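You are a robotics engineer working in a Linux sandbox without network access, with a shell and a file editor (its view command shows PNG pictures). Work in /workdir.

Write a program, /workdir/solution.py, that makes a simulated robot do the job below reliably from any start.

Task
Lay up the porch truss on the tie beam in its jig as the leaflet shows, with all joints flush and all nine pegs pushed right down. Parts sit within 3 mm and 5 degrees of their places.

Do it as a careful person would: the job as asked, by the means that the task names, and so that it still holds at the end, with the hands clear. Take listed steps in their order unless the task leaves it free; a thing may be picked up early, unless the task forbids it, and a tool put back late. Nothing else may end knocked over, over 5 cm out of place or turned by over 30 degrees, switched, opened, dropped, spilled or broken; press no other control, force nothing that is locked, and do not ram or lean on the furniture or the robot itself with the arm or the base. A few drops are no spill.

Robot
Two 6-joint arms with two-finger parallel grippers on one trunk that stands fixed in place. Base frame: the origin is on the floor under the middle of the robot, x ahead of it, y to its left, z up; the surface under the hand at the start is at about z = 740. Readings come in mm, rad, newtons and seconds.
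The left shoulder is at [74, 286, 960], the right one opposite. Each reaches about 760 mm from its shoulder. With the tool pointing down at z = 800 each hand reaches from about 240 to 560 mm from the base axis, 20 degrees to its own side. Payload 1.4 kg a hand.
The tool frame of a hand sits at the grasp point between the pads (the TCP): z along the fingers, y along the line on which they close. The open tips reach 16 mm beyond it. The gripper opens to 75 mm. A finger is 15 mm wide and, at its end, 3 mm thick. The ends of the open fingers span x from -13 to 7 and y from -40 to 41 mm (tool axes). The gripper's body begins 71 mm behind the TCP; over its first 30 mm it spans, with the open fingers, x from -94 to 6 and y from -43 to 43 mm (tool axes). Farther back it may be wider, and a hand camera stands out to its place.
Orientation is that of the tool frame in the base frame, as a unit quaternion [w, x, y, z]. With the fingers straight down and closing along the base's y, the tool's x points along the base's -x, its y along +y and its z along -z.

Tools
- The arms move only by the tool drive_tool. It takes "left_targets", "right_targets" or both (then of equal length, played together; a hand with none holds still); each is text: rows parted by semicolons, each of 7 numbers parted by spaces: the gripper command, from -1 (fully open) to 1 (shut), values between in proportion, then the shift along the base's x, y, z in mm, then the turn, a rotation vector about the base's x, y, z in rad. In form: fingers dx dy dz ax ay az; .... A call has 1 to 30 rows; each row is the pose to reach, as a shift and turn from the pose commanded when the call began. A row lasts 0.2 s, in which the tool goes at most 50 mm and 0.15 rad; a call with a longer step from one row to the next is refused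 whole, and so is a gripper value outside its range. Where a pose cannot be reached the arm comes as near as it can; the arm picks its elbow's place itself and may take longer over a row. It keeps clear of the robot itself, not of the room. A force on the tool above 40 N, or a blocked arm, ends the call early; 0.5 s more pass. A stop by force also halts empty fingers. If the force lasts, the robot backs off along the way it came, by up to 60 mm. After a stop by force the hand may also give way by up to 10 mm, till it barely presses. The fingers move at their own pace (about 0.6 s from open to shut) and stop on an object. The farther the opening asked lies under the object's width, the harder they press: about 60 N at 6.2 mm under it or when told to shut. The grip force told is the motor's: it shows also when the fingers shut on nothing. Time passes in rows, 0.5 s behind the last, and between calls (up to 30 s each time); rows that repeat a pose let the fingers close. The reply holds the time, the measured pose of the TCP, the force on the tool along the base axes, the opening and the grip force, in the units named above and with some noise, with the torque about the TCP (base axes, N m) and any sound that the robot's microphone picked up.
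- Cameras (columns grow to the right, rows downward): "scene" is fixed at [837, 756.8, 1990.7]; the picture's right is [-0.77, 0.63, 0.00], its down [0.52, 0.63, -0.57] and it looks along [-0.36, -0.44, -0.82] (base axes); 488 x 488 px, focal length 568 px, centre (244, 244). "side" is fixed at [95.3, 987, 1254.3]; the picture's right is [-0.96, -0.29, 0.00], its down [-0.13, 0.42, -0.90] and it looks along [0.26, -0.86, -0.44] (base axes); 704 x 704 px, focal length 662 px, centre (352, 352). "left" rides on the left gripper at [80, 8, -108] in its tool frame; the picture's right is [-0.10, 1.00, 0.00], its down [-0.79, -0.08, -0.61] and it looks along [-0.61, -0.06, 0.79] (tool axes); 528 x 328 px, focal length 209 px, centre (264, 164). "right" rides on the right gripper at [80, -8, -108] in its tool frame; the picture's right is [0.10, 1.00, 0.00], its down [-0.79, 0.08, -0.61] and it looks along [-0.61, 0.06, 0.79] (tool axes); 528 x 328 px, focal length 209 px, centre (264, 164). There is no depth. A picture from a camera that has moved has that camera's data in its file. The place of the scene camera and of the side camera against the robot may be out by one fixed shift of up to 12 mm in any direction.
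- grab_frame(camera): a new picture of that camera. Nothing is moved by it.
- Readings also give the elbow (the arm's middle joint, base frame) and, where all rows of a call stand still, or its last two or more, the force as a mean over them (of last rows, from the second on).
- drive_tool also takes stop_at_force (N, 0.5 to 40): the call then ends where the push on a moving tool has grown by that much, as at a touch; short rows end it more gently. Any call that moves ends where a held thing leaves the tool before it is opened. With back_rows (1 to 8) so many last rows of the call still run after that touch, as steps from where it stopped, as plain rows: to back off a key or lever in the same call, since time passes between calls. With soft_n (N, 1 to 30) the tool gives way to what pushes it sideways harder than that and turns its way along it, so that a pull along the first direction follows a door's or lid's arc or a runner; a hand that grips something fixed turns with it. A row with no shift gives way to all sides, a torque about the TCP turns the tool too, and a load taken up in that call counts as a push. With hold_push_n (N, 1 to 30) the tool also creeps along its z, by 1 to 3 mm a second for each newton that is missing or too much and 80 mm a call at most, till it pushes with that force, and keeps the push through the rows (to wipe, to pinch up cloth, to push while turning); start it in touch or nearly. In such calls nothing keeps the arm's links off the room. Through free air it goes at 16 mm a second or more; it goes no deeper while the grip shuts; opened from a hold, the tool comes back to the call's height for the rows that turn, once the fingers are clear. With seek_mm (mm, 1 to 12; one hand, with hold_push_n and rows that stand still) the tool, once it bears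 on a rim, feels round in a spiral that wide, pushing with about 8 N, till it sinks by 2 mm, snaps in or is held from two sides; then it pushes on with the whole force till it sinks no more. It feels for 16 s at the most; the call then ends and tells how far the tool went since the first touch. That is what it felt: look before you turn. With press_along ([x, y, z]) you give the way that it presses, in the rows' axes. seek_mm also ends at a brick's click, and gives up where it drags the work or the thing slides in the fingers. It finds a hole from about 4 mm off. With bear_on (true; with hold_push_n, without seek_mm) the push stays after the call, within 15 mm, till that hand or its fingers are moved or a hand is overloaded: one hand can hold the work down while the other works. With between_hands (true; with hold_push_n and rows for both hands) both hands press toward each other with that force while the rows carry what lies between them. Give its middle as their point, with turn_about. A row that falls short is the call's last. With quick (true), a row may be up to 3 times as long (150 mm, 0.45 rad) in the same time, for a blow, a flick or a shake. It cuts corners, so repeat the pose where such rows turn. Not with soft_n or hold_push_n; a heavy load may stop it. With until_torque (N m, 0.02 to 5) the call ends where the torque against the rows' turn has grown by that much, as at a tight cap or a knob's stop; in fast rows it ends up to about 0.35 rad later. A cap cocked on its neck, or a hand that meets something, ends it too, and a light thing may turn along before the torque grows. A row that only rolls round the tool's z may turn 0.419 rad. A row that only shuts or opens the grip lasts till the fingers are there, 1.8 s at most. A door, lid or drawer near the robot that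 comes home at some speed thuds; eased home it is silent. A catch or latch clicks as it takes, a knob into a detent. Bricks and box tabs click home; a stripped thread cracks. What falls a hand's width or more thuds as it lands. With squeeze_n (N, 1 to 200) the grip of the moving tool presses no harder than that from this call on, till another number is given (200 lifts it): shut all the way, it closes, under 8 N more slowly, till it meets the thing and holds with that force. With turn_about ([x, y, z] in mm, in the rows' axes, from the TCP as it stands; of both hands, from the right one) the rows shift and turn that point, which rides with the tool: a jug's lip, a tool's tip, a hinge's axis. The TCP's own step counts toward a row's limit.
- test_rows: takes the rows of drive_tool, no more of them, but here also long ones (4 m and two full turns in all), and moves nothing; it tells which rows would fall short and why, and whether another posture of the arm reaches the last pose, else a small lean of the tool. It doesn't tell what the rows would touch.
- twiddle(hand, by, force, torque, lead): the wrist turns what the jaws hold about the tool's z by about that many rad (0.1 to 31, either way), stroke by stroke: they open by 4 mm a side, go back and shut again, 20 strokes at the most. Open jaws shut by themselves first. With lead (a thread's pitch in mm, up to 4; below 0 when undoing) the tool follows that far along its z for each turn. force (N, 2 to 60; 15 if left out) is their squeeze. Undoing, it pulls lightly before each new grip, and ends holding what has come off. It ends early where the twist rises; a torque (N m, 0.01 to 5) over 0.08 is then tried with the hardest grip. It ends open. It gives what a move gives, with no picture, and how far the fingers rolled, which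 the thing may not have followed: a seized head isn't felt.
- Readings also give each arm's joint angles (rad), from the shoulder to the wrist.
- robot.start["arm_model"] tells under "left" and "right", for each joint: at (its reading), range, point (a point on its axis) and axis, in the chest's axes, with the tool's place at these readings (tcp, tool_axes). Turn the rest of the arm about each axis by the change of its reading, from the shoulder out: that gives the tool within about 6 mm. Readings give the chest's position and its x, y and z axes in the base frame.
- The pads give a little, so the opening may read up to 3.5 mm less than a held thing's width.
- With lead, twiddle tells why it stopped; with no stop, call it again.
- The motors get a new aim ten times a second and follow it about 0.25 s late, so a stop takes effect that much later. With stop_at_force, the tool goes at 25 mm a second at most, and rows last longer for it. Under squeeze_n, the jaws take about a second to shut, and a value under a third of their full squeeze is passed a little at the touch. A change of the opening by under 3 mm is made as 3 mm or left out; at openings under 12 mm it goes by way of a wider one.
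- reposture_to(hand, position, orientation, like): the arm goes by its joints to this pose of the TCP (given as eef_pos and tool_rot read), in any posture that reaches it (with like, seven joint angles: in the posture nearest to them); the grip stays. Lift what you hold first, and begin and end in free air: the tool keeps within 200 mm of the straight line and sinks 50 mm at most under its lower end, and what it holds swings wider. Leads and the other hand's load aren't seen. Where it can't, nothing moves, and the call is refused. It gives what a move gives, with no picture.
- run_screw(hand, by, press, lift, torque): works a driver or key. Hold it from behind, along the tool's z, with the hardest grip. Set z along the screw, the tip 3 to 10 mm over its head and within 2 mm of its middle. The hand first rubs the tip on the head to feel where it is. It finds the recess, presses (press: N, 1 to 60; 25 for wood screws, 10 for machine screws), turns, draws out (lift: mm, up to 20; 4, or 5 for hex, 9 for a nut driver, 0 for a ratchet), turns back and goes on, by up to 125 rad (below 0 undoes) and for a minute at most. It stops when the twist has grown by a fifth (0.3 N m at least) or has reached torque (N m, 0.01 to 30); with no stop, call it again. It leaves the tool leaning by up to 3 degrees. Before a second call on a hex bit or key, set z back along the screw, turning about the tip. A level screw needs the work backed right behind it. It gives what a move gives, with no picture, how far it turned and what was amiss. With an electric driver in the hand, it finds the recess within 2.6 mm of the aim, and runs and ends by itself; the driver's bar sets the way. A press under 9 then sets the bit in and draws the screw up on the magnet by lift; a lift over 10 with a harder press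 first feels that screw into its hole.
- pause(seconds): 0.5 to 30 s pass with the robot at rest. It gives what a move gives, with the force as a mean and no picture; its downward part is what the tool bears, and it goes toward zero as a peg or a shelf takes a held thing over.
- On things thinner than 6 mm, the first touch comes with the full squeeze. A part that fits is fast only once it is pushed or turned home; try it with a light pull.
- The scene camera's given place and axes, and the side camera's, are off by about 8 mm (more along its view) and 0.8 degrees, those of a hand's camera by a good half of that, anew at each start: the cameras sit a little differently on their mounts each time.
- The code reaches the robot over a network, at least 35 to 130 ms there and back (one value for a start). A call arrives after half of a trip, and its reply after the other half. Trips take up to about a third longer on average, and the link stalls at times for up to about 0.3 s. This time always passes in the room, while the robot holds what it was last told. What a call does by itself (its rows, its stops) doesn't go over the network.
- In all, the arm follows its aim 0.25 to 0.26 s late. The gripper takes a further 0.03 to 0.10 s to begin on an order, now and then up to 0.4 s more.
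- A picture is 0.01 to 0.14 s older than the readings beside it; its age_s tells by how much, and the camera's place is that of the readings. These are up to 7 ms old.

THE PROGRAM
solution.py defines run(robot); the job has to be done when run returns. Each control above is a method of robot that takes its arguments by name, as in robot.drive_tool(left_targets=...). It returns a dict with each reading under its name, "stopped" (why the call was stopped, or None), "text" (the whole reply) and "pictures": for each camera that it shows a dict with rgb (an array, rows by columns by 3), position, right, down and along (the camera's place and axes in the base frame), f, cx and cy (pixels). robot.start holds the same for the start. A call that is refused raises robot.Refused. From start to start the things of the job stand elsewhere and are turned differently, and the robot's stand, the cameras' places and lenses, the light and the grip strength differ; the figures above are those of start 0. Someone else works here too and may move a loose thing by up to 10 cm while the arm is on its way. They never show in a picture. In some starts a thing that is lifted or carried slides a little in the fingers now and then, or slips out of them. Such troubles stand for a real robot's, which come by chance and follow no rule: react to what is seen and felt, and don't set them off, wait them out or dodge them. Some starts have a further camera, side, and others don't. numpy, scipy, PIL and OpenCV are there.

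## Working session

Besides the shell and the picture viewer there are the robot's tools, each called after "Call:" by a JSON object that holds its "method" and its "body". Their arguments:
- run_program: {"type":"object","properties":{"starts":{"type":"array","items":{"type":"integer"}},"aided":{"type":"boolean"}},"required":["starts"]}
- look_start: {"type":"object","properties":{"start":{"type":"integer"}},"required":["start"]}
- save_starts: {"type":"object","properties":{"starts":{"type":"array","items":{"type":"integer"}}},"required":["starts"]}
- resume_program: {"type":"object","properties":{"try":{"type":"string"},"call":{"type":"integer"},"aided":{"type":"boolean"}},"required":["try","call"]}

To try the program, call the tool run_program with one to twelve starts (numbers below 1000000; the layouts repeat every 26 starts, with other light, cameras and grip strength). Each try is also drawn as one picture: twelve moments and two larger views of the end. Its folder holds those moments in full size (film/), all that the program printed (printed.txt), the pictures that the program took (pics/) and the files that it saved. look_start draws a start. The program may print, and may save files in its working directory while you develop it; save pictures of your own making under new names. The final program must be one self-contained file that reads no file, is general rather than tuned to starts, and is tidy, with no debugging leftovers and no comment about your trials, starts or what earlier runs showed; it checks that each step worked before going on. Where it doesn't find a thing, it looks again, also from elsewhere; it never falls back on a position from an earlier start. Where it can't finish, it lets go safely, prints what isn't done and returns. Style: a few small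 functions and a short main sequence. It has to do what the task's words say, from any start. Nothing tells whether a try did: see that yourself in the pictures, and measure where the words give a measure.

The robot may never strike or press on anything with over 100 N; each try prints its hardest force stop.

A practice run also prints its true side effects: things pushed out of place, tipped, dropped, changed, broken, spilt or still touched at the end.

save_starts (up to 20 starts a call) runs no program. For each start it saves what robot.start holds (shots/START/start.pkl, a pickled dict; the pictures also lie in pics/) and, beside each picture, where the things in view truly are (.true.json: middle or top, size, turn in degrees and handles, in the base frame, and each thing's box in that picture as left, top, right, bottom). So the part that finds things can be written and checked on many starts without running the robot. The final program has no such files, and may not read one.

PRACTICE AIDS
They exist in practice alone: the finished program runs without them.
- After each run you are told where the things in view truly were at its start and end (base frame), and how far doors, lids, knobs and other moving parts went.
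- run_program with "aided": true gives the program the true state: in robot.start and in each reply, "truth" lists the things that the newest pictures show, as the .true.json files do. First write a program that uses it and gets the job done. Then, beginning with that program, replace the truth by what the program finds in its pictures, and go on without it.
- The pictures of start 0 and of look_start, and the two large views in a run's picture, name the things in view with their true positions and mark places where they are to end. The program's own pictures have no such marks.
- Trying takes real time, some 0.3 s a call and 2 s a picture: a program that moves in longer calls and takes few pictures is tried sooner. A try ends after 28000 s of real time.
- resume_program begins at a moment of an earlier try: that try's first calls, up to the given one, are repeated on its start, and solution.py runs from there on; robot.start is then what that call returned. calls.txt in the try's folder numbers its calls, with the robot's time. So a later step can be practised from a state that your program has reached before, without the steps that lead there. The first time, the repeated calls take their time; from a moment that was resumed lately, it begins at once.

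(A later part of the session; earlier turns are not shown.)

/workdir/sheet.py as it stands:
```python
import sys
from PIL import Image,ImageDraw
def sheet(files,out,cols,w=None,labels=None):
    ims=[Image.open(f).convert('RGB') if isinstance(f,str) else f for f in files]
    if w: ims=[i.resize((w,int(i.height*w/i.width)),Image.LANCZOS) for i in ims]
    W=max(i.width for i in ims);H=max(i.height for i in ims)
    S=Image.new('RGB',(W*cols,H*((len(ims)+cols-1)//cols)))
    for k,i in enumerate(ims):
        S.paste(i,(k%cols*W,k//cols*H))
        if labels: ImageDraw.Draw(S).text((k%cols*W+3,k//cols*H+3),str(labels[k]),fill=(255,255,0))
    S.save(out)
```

View /workdir/v/a.png

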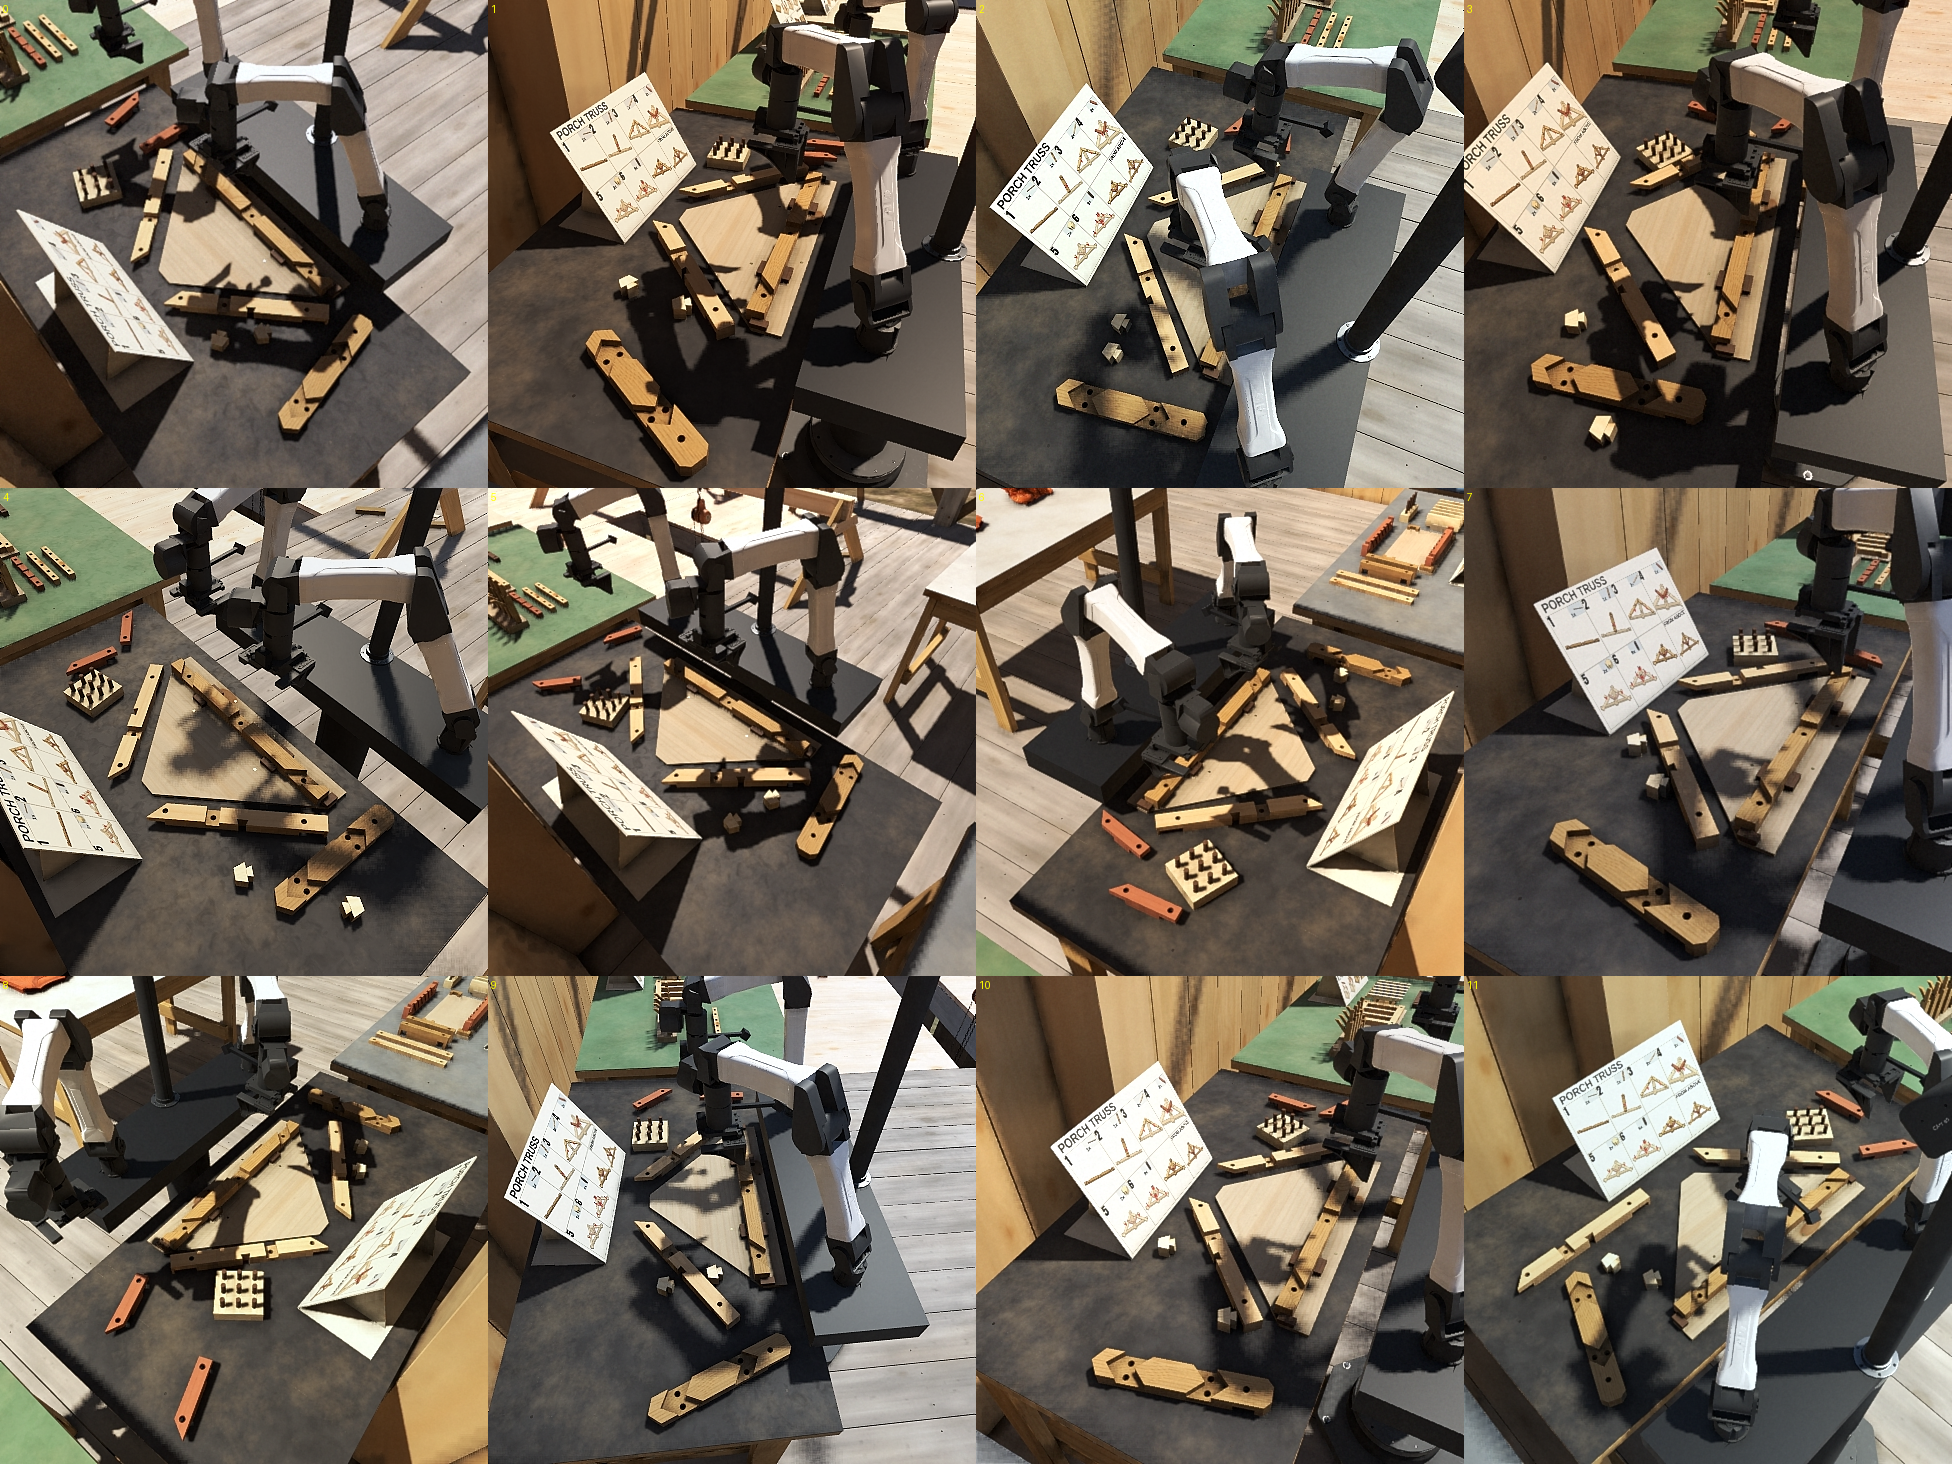

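View /workdir/v/b.png

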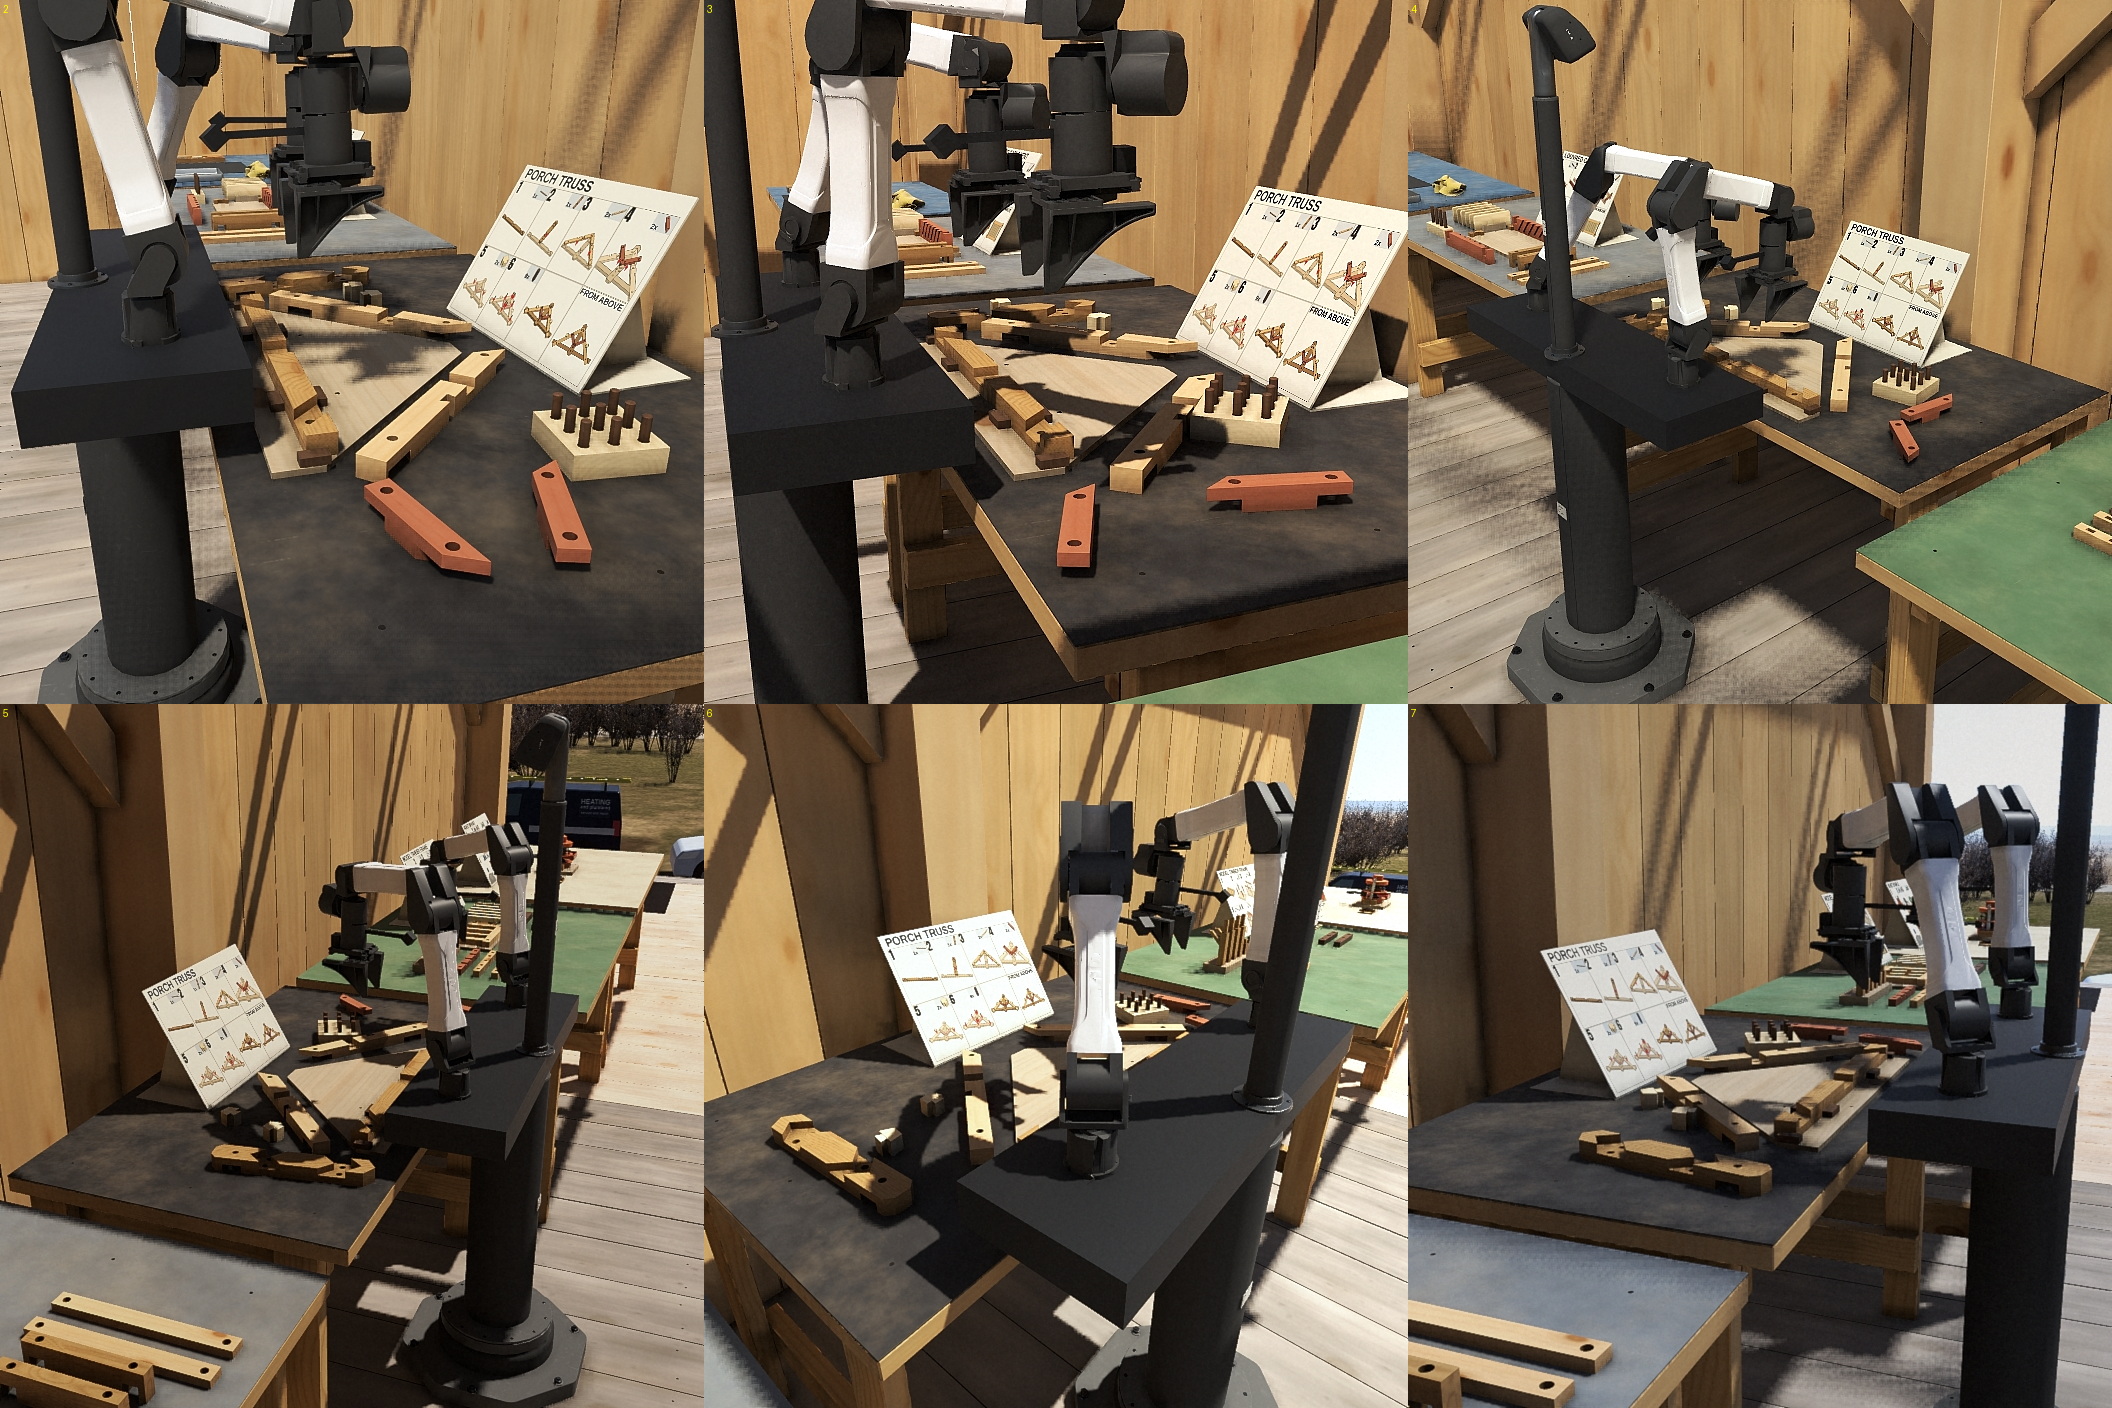

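View /workdir/v/c.png

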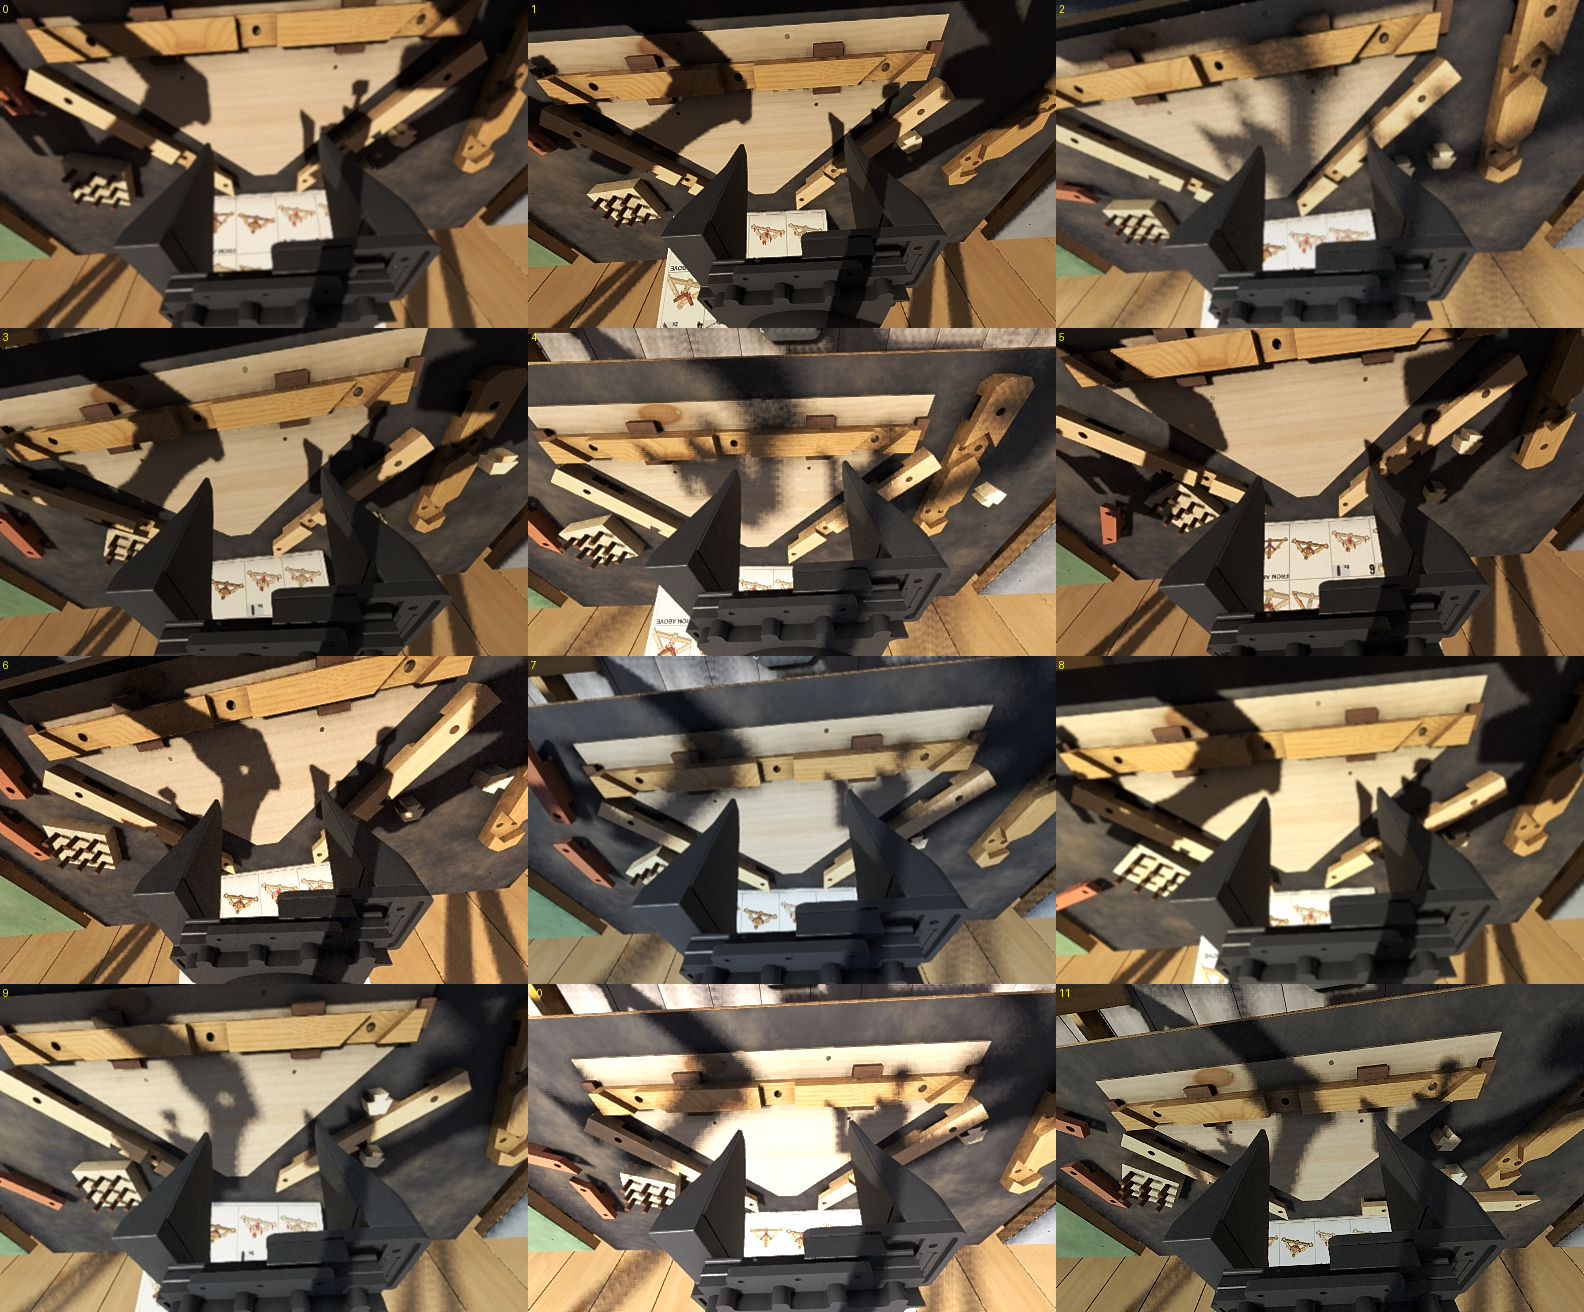

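```bash
cd /workdir
cat > solution.py <<'E'
import numpy as np, pickle, time
from scipy.spatial.transform import Rotation as Ro
LOG=[]
def down(yaw,pitch=0.):
    return (Ro.from_euler('z',yaw,degrees=True)*Ro.from_euler('y',180-pitch,degrees=True)).as_matrix()
def rot(q): return Ro.from_quat([q[1],q[2],q[3],q[0]]).as_matrix()
class Arm:
    def __init__(s,robot,h):
        s.r=robot;s.h=h;s.p=np.array(robot.start[h+'_eef_pos']);s.R=rot(robot.start[h+'_tool_rot']);s.g=-1;s.last=robot.start
    def go(s,p,R,g=None,step=35,**kw):
        if g is not None: s.g=g
        d=np.array(p,float)-s.p;w=Ro.from_matrix(R@s.R.T).as_rotvec()
        n=int(max(1,np.ceil(np.linalg.norm(d)/step),np.ceil(np.linalg.norm(w)/.13)))
        rows=';'.join(' '.join('%.4f'%v for v in [s.g,*(d*k/n),*(w*k/n)]) for k in list(range(1,n+1))+[n])
        t=time.time()
        r=s.r.drive_tool(**{s.h+'_targets':rows},**kw)
        s.p=np.array(p,float);s.R=R;s.last=r
        e=np.array(r[s.h+'_eef_pos'])-s.p
        print(s.h,np.round(p),'err',e.round(1),np.degrees(Ro.from_matrix(rot(r[s.h+'_tool_rot'])@R.T).as_rotvec()).round(1),'F',r[s.h+'_ft_force'],r['stopped'],list(r['pictures']),round(time.time()-t,1))
        return r
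    def look(s,tag):
        t=time.time()
        r=s.r.grab_frame(camera=s.h)
        LOG.append((tag,s.h,r));print('  pic',tag,round(time.time()-t,1))
        return r
def run(robot):
    print(robot.start.get('truth'))
    print([a for a in dir(robot) if not a.startswith('_')])
    L=Arm(robot,'left');R=Arm(robot,'right')
    r=L.go([350,0,1000],down(0));print(r['text']);print(L.look('a')['text'])
    L.go([450,0,1000],down(0,10));L.look('leaf0')
    L.go([500,-40,1010],down(0,20));L.look('leaf1')
    L.go([540,60,1010],down(0,20));L.look('leaf2')
    L.go([540,-110,1010],down(0,20));L.look('leaf3')
    L.go([400,200,920],down(0));L.look('b')
    for k,(p,y) in enumerate([([400,0,850],0),([300,0,830],0),([320,200,830],0),([420,200,830],-45),([480,170,830],45),([500,280,820],0),([460,330,820],-60),([340,480,830],10),([440,500,830],10),([530,520,830],10),([400,500,860],90)]):
        L.go(p,down(y));L.look('l%d'%k)
    L.go([300,450,980],down(30))
    for k,(p,y) in enumerate([([310,-530,830],10),([360,-520,830],10),([320,-360,830],0),([520,-320,860],-19),([570,-330,860],-19),([330,-250,830],0),([450,-130,830],45)]):
        R.go(p,down(y));R.look('r%d'%k)
    pickle.dump(LOG,open('log.pkl','wb'))
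E
```

```text
(no output)
```

Call:
{"method": "run_program", "body": {"starts": [26], "aided": true}}

```text
start 26: the program ran to its end; ended at 47 s after 49 calls; force stops 0; side effects: none; picture: runs/004_start26/film.png
truly, at the start (base frame, mm): wide king post middle [384.0, 485.0, 755.0], turned 13.0 degrees; long rafter middle [419.0, 242.0, 755.0], turned 135.0 degrees; long rafter middle [416.0, -165.0, 755.0], turned -135.0 degrees; red strut middle [249.0, -359.0, 755.0], turned 2.0 degrees; red strut middle [274.0, -534.0, 755.0], turned 18.0 degrees; dovetailed cleat middle [434.0, 322.0, 755.0], turned -106.0 degrees; dovetailed cleat middle [524.0, 271.0, 755.0], turned -56.0 degrees; short peg middle [476.0, -278.0, 775.0], turned -109.0 degrees; short peg middle [465.0, -312.0, 775.0], turned -109.0 degrees; short peg middle [453.0, -346.0, 775.0], turned -109.0 degrees; short peg middle [510.0, -289.0, 775.0], turned -109.0 degrees; short peg middle [499.0, -324.0, 775.0], turned -109.0 degrees; short peg middle [487.0, -358.0, 775.0], turned -109.0 degrees; short peg middle [544.0, -301.0, 775.0], turned -109.0 degrees; short peg middle [533.0, -335.0, 775.0], turned -109.0 degrees; short peg middle [521.0, -369.0, 775.0], turned -109.0 degrees
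truly, at the end (base frame, mm): wide king post middle [384.0, 485.0, 755.0], turned 13.0 degrees; long rafter middle [419.0, 242.0, 755.0], turned 135.0 degrees; long rafter middle [416.0, -165.0, 755.0], turned -135.0 degrees; red strut middle [249.0, -359.0, 755.0], turned 2.0 degrees; red strut middle [274.0, -534.0, 755.0], turned 18.0 degrees; dovetailed cleat middle [434.0, 322.0, 755.0], turned -106.0 degrees; dovetailed cleat middle [524.0, 271.0, 755.0], turned -56.0 degrees; short peg middle [476.0, -278.0, 775.0], turned -109.0 degrees; short peg middle [465.0, -312.0, 775.0], turned -109.0 degrees; short peg middle [453.0, -346.0, 775.0], turned -109.0 degrees; short peg middle [510.0, -289.0, 775.0], turned -109.0 degrees; short peg middle [499.0, -324.0, 775.0], turned -109.0 degrees; short peg middle [487.0, -358.0, 775.0], turned -109.0 degrees; short peg middle [544.0, -301.0, 775.0], turned -109.0 degrees; short peg middle [533.0, -335.0, 775.0], turned -109.0 degrees; short peg middle [521.0, -369.0, 775.0], turned -109.0 degrees
, -2.8, 2.4] None [] 0.4
  pic leaf0 0.3
left [ 500  -40 1010] err [-118.7   42.9  -20.3] [-1.3 11.4 -0.5] F [-6.5, 5.4, -4.2] None [] 0.3
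  pic leaf1 0.3
left [ 540   60 1010] err [-117.8   44.   -23.3] [-0.6 11.5  0.2] F [7.9, -3.8, 3.7] None [] 0.6
  pic leaf2 0.3
left [ 540 -110 1010] err [-120.   154.6  -21.5] [-1.3 11.1 -0.7] F [-7.1, 5.4, -3.1] None [] 0.4
  pic leaf3 0.3
left [400 200 920] err [-117.7  154.4  -20.3] [-1.1 10.9  0.6] F [1.5, 0.4, 1.1] None [] 1.1
  pic b 0.3
left [400   0 850] err [-118.9  156.3  -21.9] [-0.8 10.8 -0.1] F [-2.1, 1.0, 0.9] None [] 0.8
  pic l0 0.4
left [300   0 830] err [-118.3  158.   -24.6] [-0.7 10.9 -0. ] F [2.6, -1.9, -0.7] None [] 0.6
  pic l1 0.3
left [320 200 830] err [-129.8   42.2  -22.5] [-1.3 10.8  0.6] F [3.0, -1.5, -1.1] None [] 0.6
  pic l2 0.3
left [420 200 830] err [-131.    40.3  -24. ] [6.8 8.6 0.4] F [-3.4, 0.4, 1.9] None [] 0.9
  pic l3 0.3
left [480 170 830] err [-131.7   42.8  -22.9] [-8.2  6.9 -0.1] F [3.7, -0.4, -1.2] None [] 1.3
  pic l4 0.4
left [500 280 820] err [-129.5   40.4  -21.6] [-1.4 10.9  0.6] F [-4.1, -0.3, 1.1] None [] 0.8
  pic l5 0.3
left [460 330 820] err [-131.9   40.3  -22.9] [8.8 6.5 0.5] F [3.6, 0.1, -1.1] None [] 1.0
  pic l6 0.4
left [340 480 830] err [-130.    42.7  -21.1] [-2.5 10.6 -0.1] F [-1.8, -1.2, 1.2] None [] 1.1
  pic l7 0.4
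left [440 500 830] err [-130.    43.3  -23. ] [-2.4 10.6 -0.1] F [-4.8, -3.1, 1.8] None [] 0.5
  pic l8 0.3
left [530 520 830] err [-129.8   43.   -21.4] [-2.4 10.5 -0.1] F [-7.4, -4.5, 0.4] None [] 0.5
  pic l9 0.3
left [400 500 860] err [-130.9   41.6  -24.1] [-10.9  -0.5  -0.2] F [2.2, 3.7, -1.3] None [] 1.1
  pic l10 0.4
left [300 450 980] err [-129.3   40.9  -23.6] [-6.4  8.6  0.4] F [-1.8, -0.4, 0.4] None [] 1.0
right [ 310 -530  830] err [-0.5  2.7  0.4] [-0.2 -0.  -0.5] F [-3.7, 2.7, 1.3] None [] 0.7
  pic r0 0.3
right [ 360 -520  830] err [1.2 1.4 0. ] [-0.2 -0.2  0.1] F [-5.0, 3.1, 0.5] None [] 0.5
  pic r1 0.4
right [ 320 -360  830] err [-1.4  0.4 -0.4] [0.2 0.1 0.3] F [4.9, -1.4, -1.6] None [] 0.7
  pic r2 0.3
right [ 520 -320  860] err [1.4 0.7 2.1] [-0.  -0.1  0.4] F [-9.8, 0.2, -0.8] None [] 0.8
  pic r3 0.3
right [ 570 -330  860] err [-18.2   6.2  -1.5] [-0.4 -4.5  0.3] F [-6.0, -0.3, -0.6] None [] 0.3
  pic r4 0.3
right [ 330 -250  830] err [-38.5   7.5  -1.2] [0.1 0.  0.1] F [0.5, 1.1, 0.2] None [] 0.9
  pic r5 0.4
right [ 450 -130  830] err [-37.7   6.5   0.5] [ 0.2 -0.2 -0.4] F [-5.0, -2.1, 0.2] None [] 0.8
  pic r6 0.4
```

```bash
cd /workdir/runs/004_start26; ls . pics film; head -c 9000 printed.txt | cut -c1-900; head -5 calls.txt
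```

```text
.:
calls.txt
film
film.png
log.pkl
pics
printed.txt
solution.py

film:
00_0s.png
01_6s.png
02_6s.png
03_11s.png
04_19s.png
05_27s.png
06_27s.png
07_32s.png
08_38s.png
09_45s.png
10_45s.png
11_47s.png

pics:
000_left.json
000_left.png
000_right.json
000_right.png
000_scene.json
000_scene.png
000_side.json
000_side.png
002_left.json
002_left.png
004_left.json
004_left.png
006_left.json
006_left.png
008_left.json
008_left.png
011_left.json
011_left.png
013_left.json
013_left.png
016_left.json
016_left.png
018_left.json
018_left.png
020_left.json
020_left.png
022_left.json
022_left.png
025_left.json
025_left.png
027_left.json
027_left.png
029_left.json
029_left.png
032_left.json
032_left.png
034_left.json
034_left.png
036_left.json
036_left.png
039_left.json
039_left.png
042_right.json
042_right.png
045_right.json
045_right.png
047_right.json
047_right.png
049_right.json
049_right.png
051_right.json
051_right.png
054_right.json
054_right.png
056_right.json
056_right.png
[{'name': 'wide king post', 'centre': [384.0, 485.0, 755.0], 'size': [330.0, 54.0, 30.0], 'yaw': 13.0, 'tilt': 0, 'foot_top_z': [740.0, 770.0]}, {'name': 'long rafter', 'centre': [419.0, 242.0, 755.0], 'size': [396.0, 38.0, 30.0], 'yaw': 135.0, 'tilt': 0, 'foot_top_z': [740.0, 770.0]}, {'name': 'long rafter', 'centre': [416.0, -165.0, 755.0], 'size': [396.0, 38.0, 30.0], 'yaw': -135.0, 'tilt': 0, 'foot_top_z': [740.0, 770.0]}, {'name': 'red strut', 'centre': [249.0, -359.0, 755.0], 'size': [159.0, 30.0, 30.0], 'yaw': 2.0, 'tilt': 0, 'foot_top_z': [740.0, 770.0]}, {'name': 'red strut', 'centre': [274.0, -534.0, 755.0], 'size': [159.0, 30.0, 30.0], 'yaw': 18.0, 'tilt': 0, 'foot_top_z': [740.0, 770.0]}, {'name': 'dovetailed cleat', 'centre': [434.0, 322.0, 755.0], 'size': [42.0, 37.0, 30.0], 'yaw':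 -106.0, 'tilt': 0, 'foot_top_z': [740.0, 770.0]}, {'name': 'dovetailed cleat', 'centre': [524
['Refused', 'start']
left [ 350    0 1000] err [-26.3  14.3 -10.5] [-0.5 -0.9  0.2] F [-6.6, 5.6, -2.9] None [] 0.5
time_s: 1.2
left_eef_pos: [323.7, 14.3, 989.5]
left_tool_rot: [0.008, -0.002, 1.0, -0.004]
left_ft_force: [-6.6, 5.6, -2.9]
left_torque: [0.0, -0.04, 0.05]
left_width: 74.9
left_grip_force: 0.1
left_joint angles: [0.75, 0.6, 0.0, 1.0, 1.525, 1.576, 0.752]
left_elbow: [184.2, 184.9, 1177.9]
left hand out of reach, approached as far as the arm can: row 3 (row 3: joint 4 at its end (1 is at the shoulder); short by 33.0 mm and 0.017 rad)
right_eef_pos: [221.6, -503.7, 973.3]
right_tool_rot: [-0.002, 0.002, 1.0, -0.005]
right_ft_force: [-0.3, -0.3, -0.3]
right_torque: [0.0, -0.03, 0.01]
right_width: 74.9
right_grip_force: 0.0
right_joint angles: [-0.775, 0.063, 0.0, 1.789, 1.286, 1.581, -0.771]
right_elbow: [86.1, -325.9, 1223.0]
left joints allow a turn about the tool's z of: [0.175, -1.222]
chest position: [-0.0, -0.3, 960.0]
chest axes: [[1.0, 0.0, 0.0], [0.0, 1.0, 0.0], [0.0, 0.0, 1.0]]
  pic a 0.3
taken
left [ 450    0 1000] err [-83.5  14.3 -12.1] [-0.9  4.8 -0.1] F [3.4, -2.8, 2.4] None [] 0.4
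  pic leaf0 0.3
left [ 500  -40 1010] err [-118.7   42.9  -20.3] [-1.3 11.4 -0.5] F [-6.5, 5.4, -4.2] None [] 0.3
  pic leaf1 0.3
left [ 540   60 1010] err [-117.8   44.   -23.3] [-0.6 11.5  0.2] F [7.9, -3.8, 3.7] None [] 0.6
  pic leaf2 0.3
left [ 540 -110 1010] err [-120.   154.6  -21.5] [-1.3 11.1 -0.7] F [-7.1, 5.4, -3.1] None [] 0.4
  pic leaf3 0.3
left [400 200 920] err [-117.7  154.4  -20.3] [-1.1 10.9  0.6] F [1.5, 0.4, 1.1] None [] 1.1
  pic b 0.3
left [400   0 850] err [-118.9  156.3  -21.9] [-0.8 10.8 -0.1] F [-2.1, 1.0, 0.9] None [] 0.8
  pic l0 0.4
left [300   0 830] err [-118.3  158.   -24.6] [-0.7 10.9 -0. ] F [2.6, -1.9, -0.7] None [] 0.6
  pic l1 0.3
left [320 200 830] err [-129.8   42.2  -22.5] [-1.3 10.8  0.6] F [3.0, -1.5, -1.1] None [] 0.6
  pic l2 0.3
left [420 200 830] err [-131.    40.3  -24. ] [6.8 8.6 0.4] F [-3.4, 0.4, 1.9] None [] 0.9
  pic l3 0.3
left [480 170 830] err [-131.7   42.8  -22.9] [-8.2  6.9 -0.1] F [3.7, -0.4, -1.2] None [] 1.3
  pic l4 0.4
left [500 280 820] err [-129.5   40.4  -21.6] [-1.4 10.9  0.6] F [-4.1, -0.3, 1.1] None [] 0.8
  pic l5 0.3
left [460 330 820] err [-131.9   40.3  -22.9] [8.8 6.5 0.5] F [3.6, 0.1, -1.1] None [] 1.0
  pic l6 0.4
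left [340 480 830] err [-130.    42.7  -21.1] [-2.5 10.6 -0.1] F [-1.8, -1.2, 1.2] None [] 1.1
  pic l7 0.4
left [440 500 830] err [-130.    43.3  -23. ] [-2.4 10.6 -0.1] F [-4.8, -3.1, 1.8] None [] 0.5
  pic l8 0.3
left [530 520 830] err [-129.8   43.   -21.4] [-2.4 10.5 -0.1] F [-7.4, -4.5, 0.4] None [] 0.5
  pic l9 0.3
left [400 500 860] err [-130.9   41.6  -24.1] [-10.9  -0.5  -0.2] F [2.2, 3.7, -1.3] None [] 1.1
  pic l10 0.4
left [300 450 980] err [-129.3   40.9  -23.6] [-6.4  8.6  0.4] F [-1.8, -0.4, 0.4] None [] 1.0
right [ 310 -530  830] err [-0.5  2.7  0.4] [-0.2 -0.  -0.5] F [-3.7, 2.7, 1.3] None [] 0.7
  pic r0 0.3
right [ 360 -520  830] err [1.2 1.4 0. ] [-0.2 -0.2  0.1] F [-5.0, 3.1, 0.5] None [] 0.5
  pic r1 0.4
right [ 320 -360  830] err [-1.4  0.4 -0.4] [0.2 0.1 0.3] F [4.9, -1.4, -1.6] None [] 0.7
  pic r2 0.3
right [ 520 -320  860] err [1.4 0.7 2.1] [-0.  -0.1  0.4] F [-9.8, 0.2, -0.8] None [] 0.8
  pic r3 0.3
right [ 570 -330  860] err [-18.2   6.2  -1.5] [-0.4 -4.5  0.3] F [-6.0, -0.3, -0.6] None [] 0.3
  pic r4 0.3
right [ 330 -250  830] err [-38.5   7.5  -1.2] [0.1 0.  0.1] F [0.5, 1.1, 0.2] None [] 0.9
  pic r5 0.4
right [ 450 -130  830] err [-37.7   6.5   0.5] [ 0.2 -0.2 -0.4] F [-5.0, -2.1, 0.2] None [] 0.8
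  pic r6 0.4
1 1.2 s drive_tool
2 1.2 s grab_frame
3 2.2 s drive_tool
4 2.2 s grab_frame
5 3.0 s drive_tool
```

View /workdir/runs/004_start26/film.png

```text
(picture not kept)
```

```bash
cd /workdir; python3 -c "
from sheet import *
import glob
f=sorted(glob.glob('runs/004_start26/pics/0[1-9]*.png'))
f=[x for x in f if any(k in x for k in ['016','018','020','025','027','029','034','036','039','042','045','049'])]
sheet([Image.open(x).rotate(180) for x in f],'v/a.png',3,w=660,labels=[x[-14:] for x in f])
"
```

```text
(no output)
```

View /workdir/v/a.png

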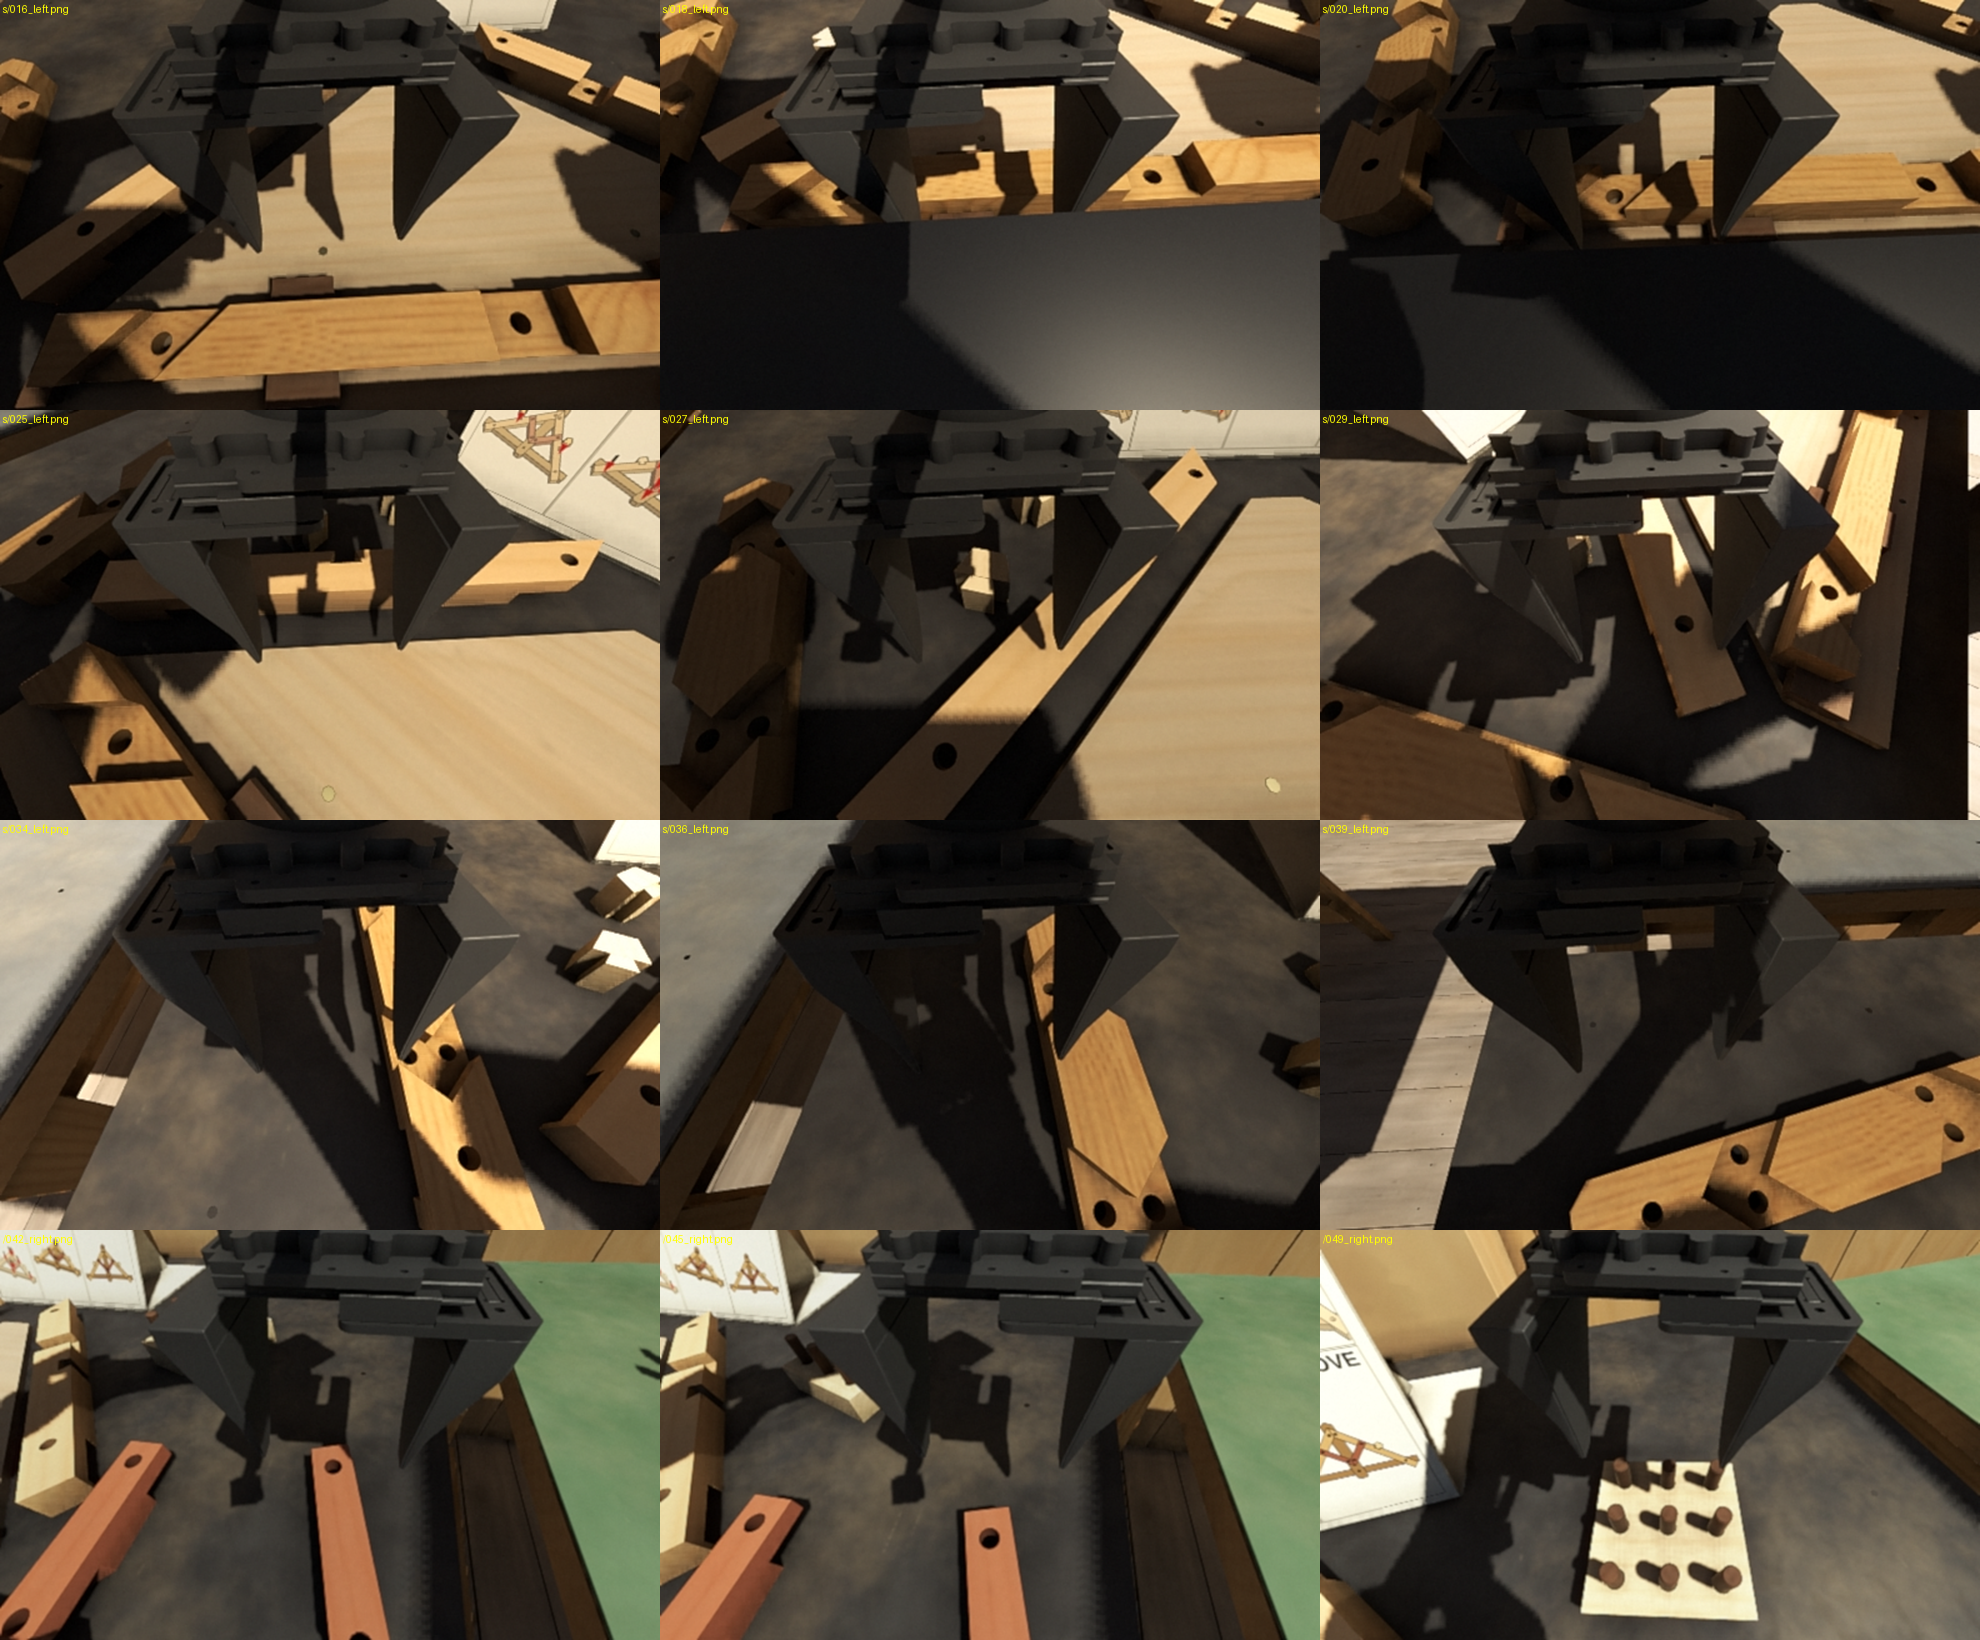

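```bash
cd /workdir; cat > kin.py <<'E'
import numpy as np
from scipy.spatial.transform import Rotation as Ro
def down(yaw,pitch=0.,roll=0.):
    return (Ro.from_euler('z',yaw,degrees=True)*Ro.from_euler('x',roll,degrees=True)*Ro.from_euler('y',180-pitch,degrees=True)).as_matrix()
def rot(q): return Ro.from_quat([q[1],q[2],q[3],q[0]]).as_matrix()
LO=np.array([-2.583,-1.536,.035,-1.536,.035,-2.059]);HI=np.array([3.019,2.059,3.054,1.536,3.107,2.059])
def ik(hand,p,R):
    s=1 if hand=='left' else -1
    w=np.array(p,float)-43.2*R[:,0]-166.7*R[:,2]-[60,300*s,960]
    a=np.arctan2(w[1],w[0]);rad=np.array([np.cos(a),np.sin(a),0]);tan=np.array([-np.sin(a),np.cos(a),0])
    pitch=np.arctan2(R[:,2]@rad,R[2,2])%(2*np.pi)
    r=w@rad-20-73.8*np.sin(pitch);z=w[2]-73.8*np.cos(pitch)
    d=np.hypot(r,z)
    c=(d*d-264**2-252.2**2)/(2*264*252.2)
    if abs(c)>1: return None
    e=np.arccos(c)
    q2=np.arctan2(r,z)-np.arctan2(252.2*np.sin(e),264+252.2*c)
    q4=e+.2401
    ax=rad*-np.cos(pitch)+np.array([0,0,np.sin(pitch)])
    q7=np.arctan2(R[:,1]@ax,-R[:,0]@ax)
    return np.array([-s*a,q2,q4,pitch-q2-q4,np.pi/2-s*np.arcsin(R[:,2]@tan),-s*q7])
def fk(model,q,chest=(0,0,960)):
    p=np.array(model['tcp'],float);R=np.array(model['tool_axes']).T
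    for i in range(6,-1,-1):
        if i==2: continue
        M=Ro.from_rotvec(np.array(model['axis'][i])*(q[i]-model['at'][i])).as_matrix()
        o=np.array(model['point'][i]);p=o+M@(p-o);R=M@R
    return p+chest,R
E
python3 -c "
from kin import *
import pickle
np.set_printoptions(precision=3,suppress=True,linewidth=200)
st=pickle.load(open('shots/26/start.pkl','rb'))
L=pickle.load(open('runs/004_start26/log.pkl','rb'))
print(L[0][2].keys())
for t,h,r in L:
    if h+'_eef_pos' not in r: continue
    p=np.array(r[h+'_eef_pos']);R=rot(r[h+'_tool_rot']);q=np.array(r[h+'_joint angles'])
    P=r['pictures'][h];C=np.array([P['right'],P['down'],P['along']]).T
    print(t,ik(h,p,R)-q[[0,1,3,4,5,6]],fk(st['arm_model'][h],q)[0]-p,R.T@(P['position']-p),R.T@C[:,2])
"

```

```text
dict_keys(['stopped', 'text', 'taken', 'truth', 'pictures'])
```

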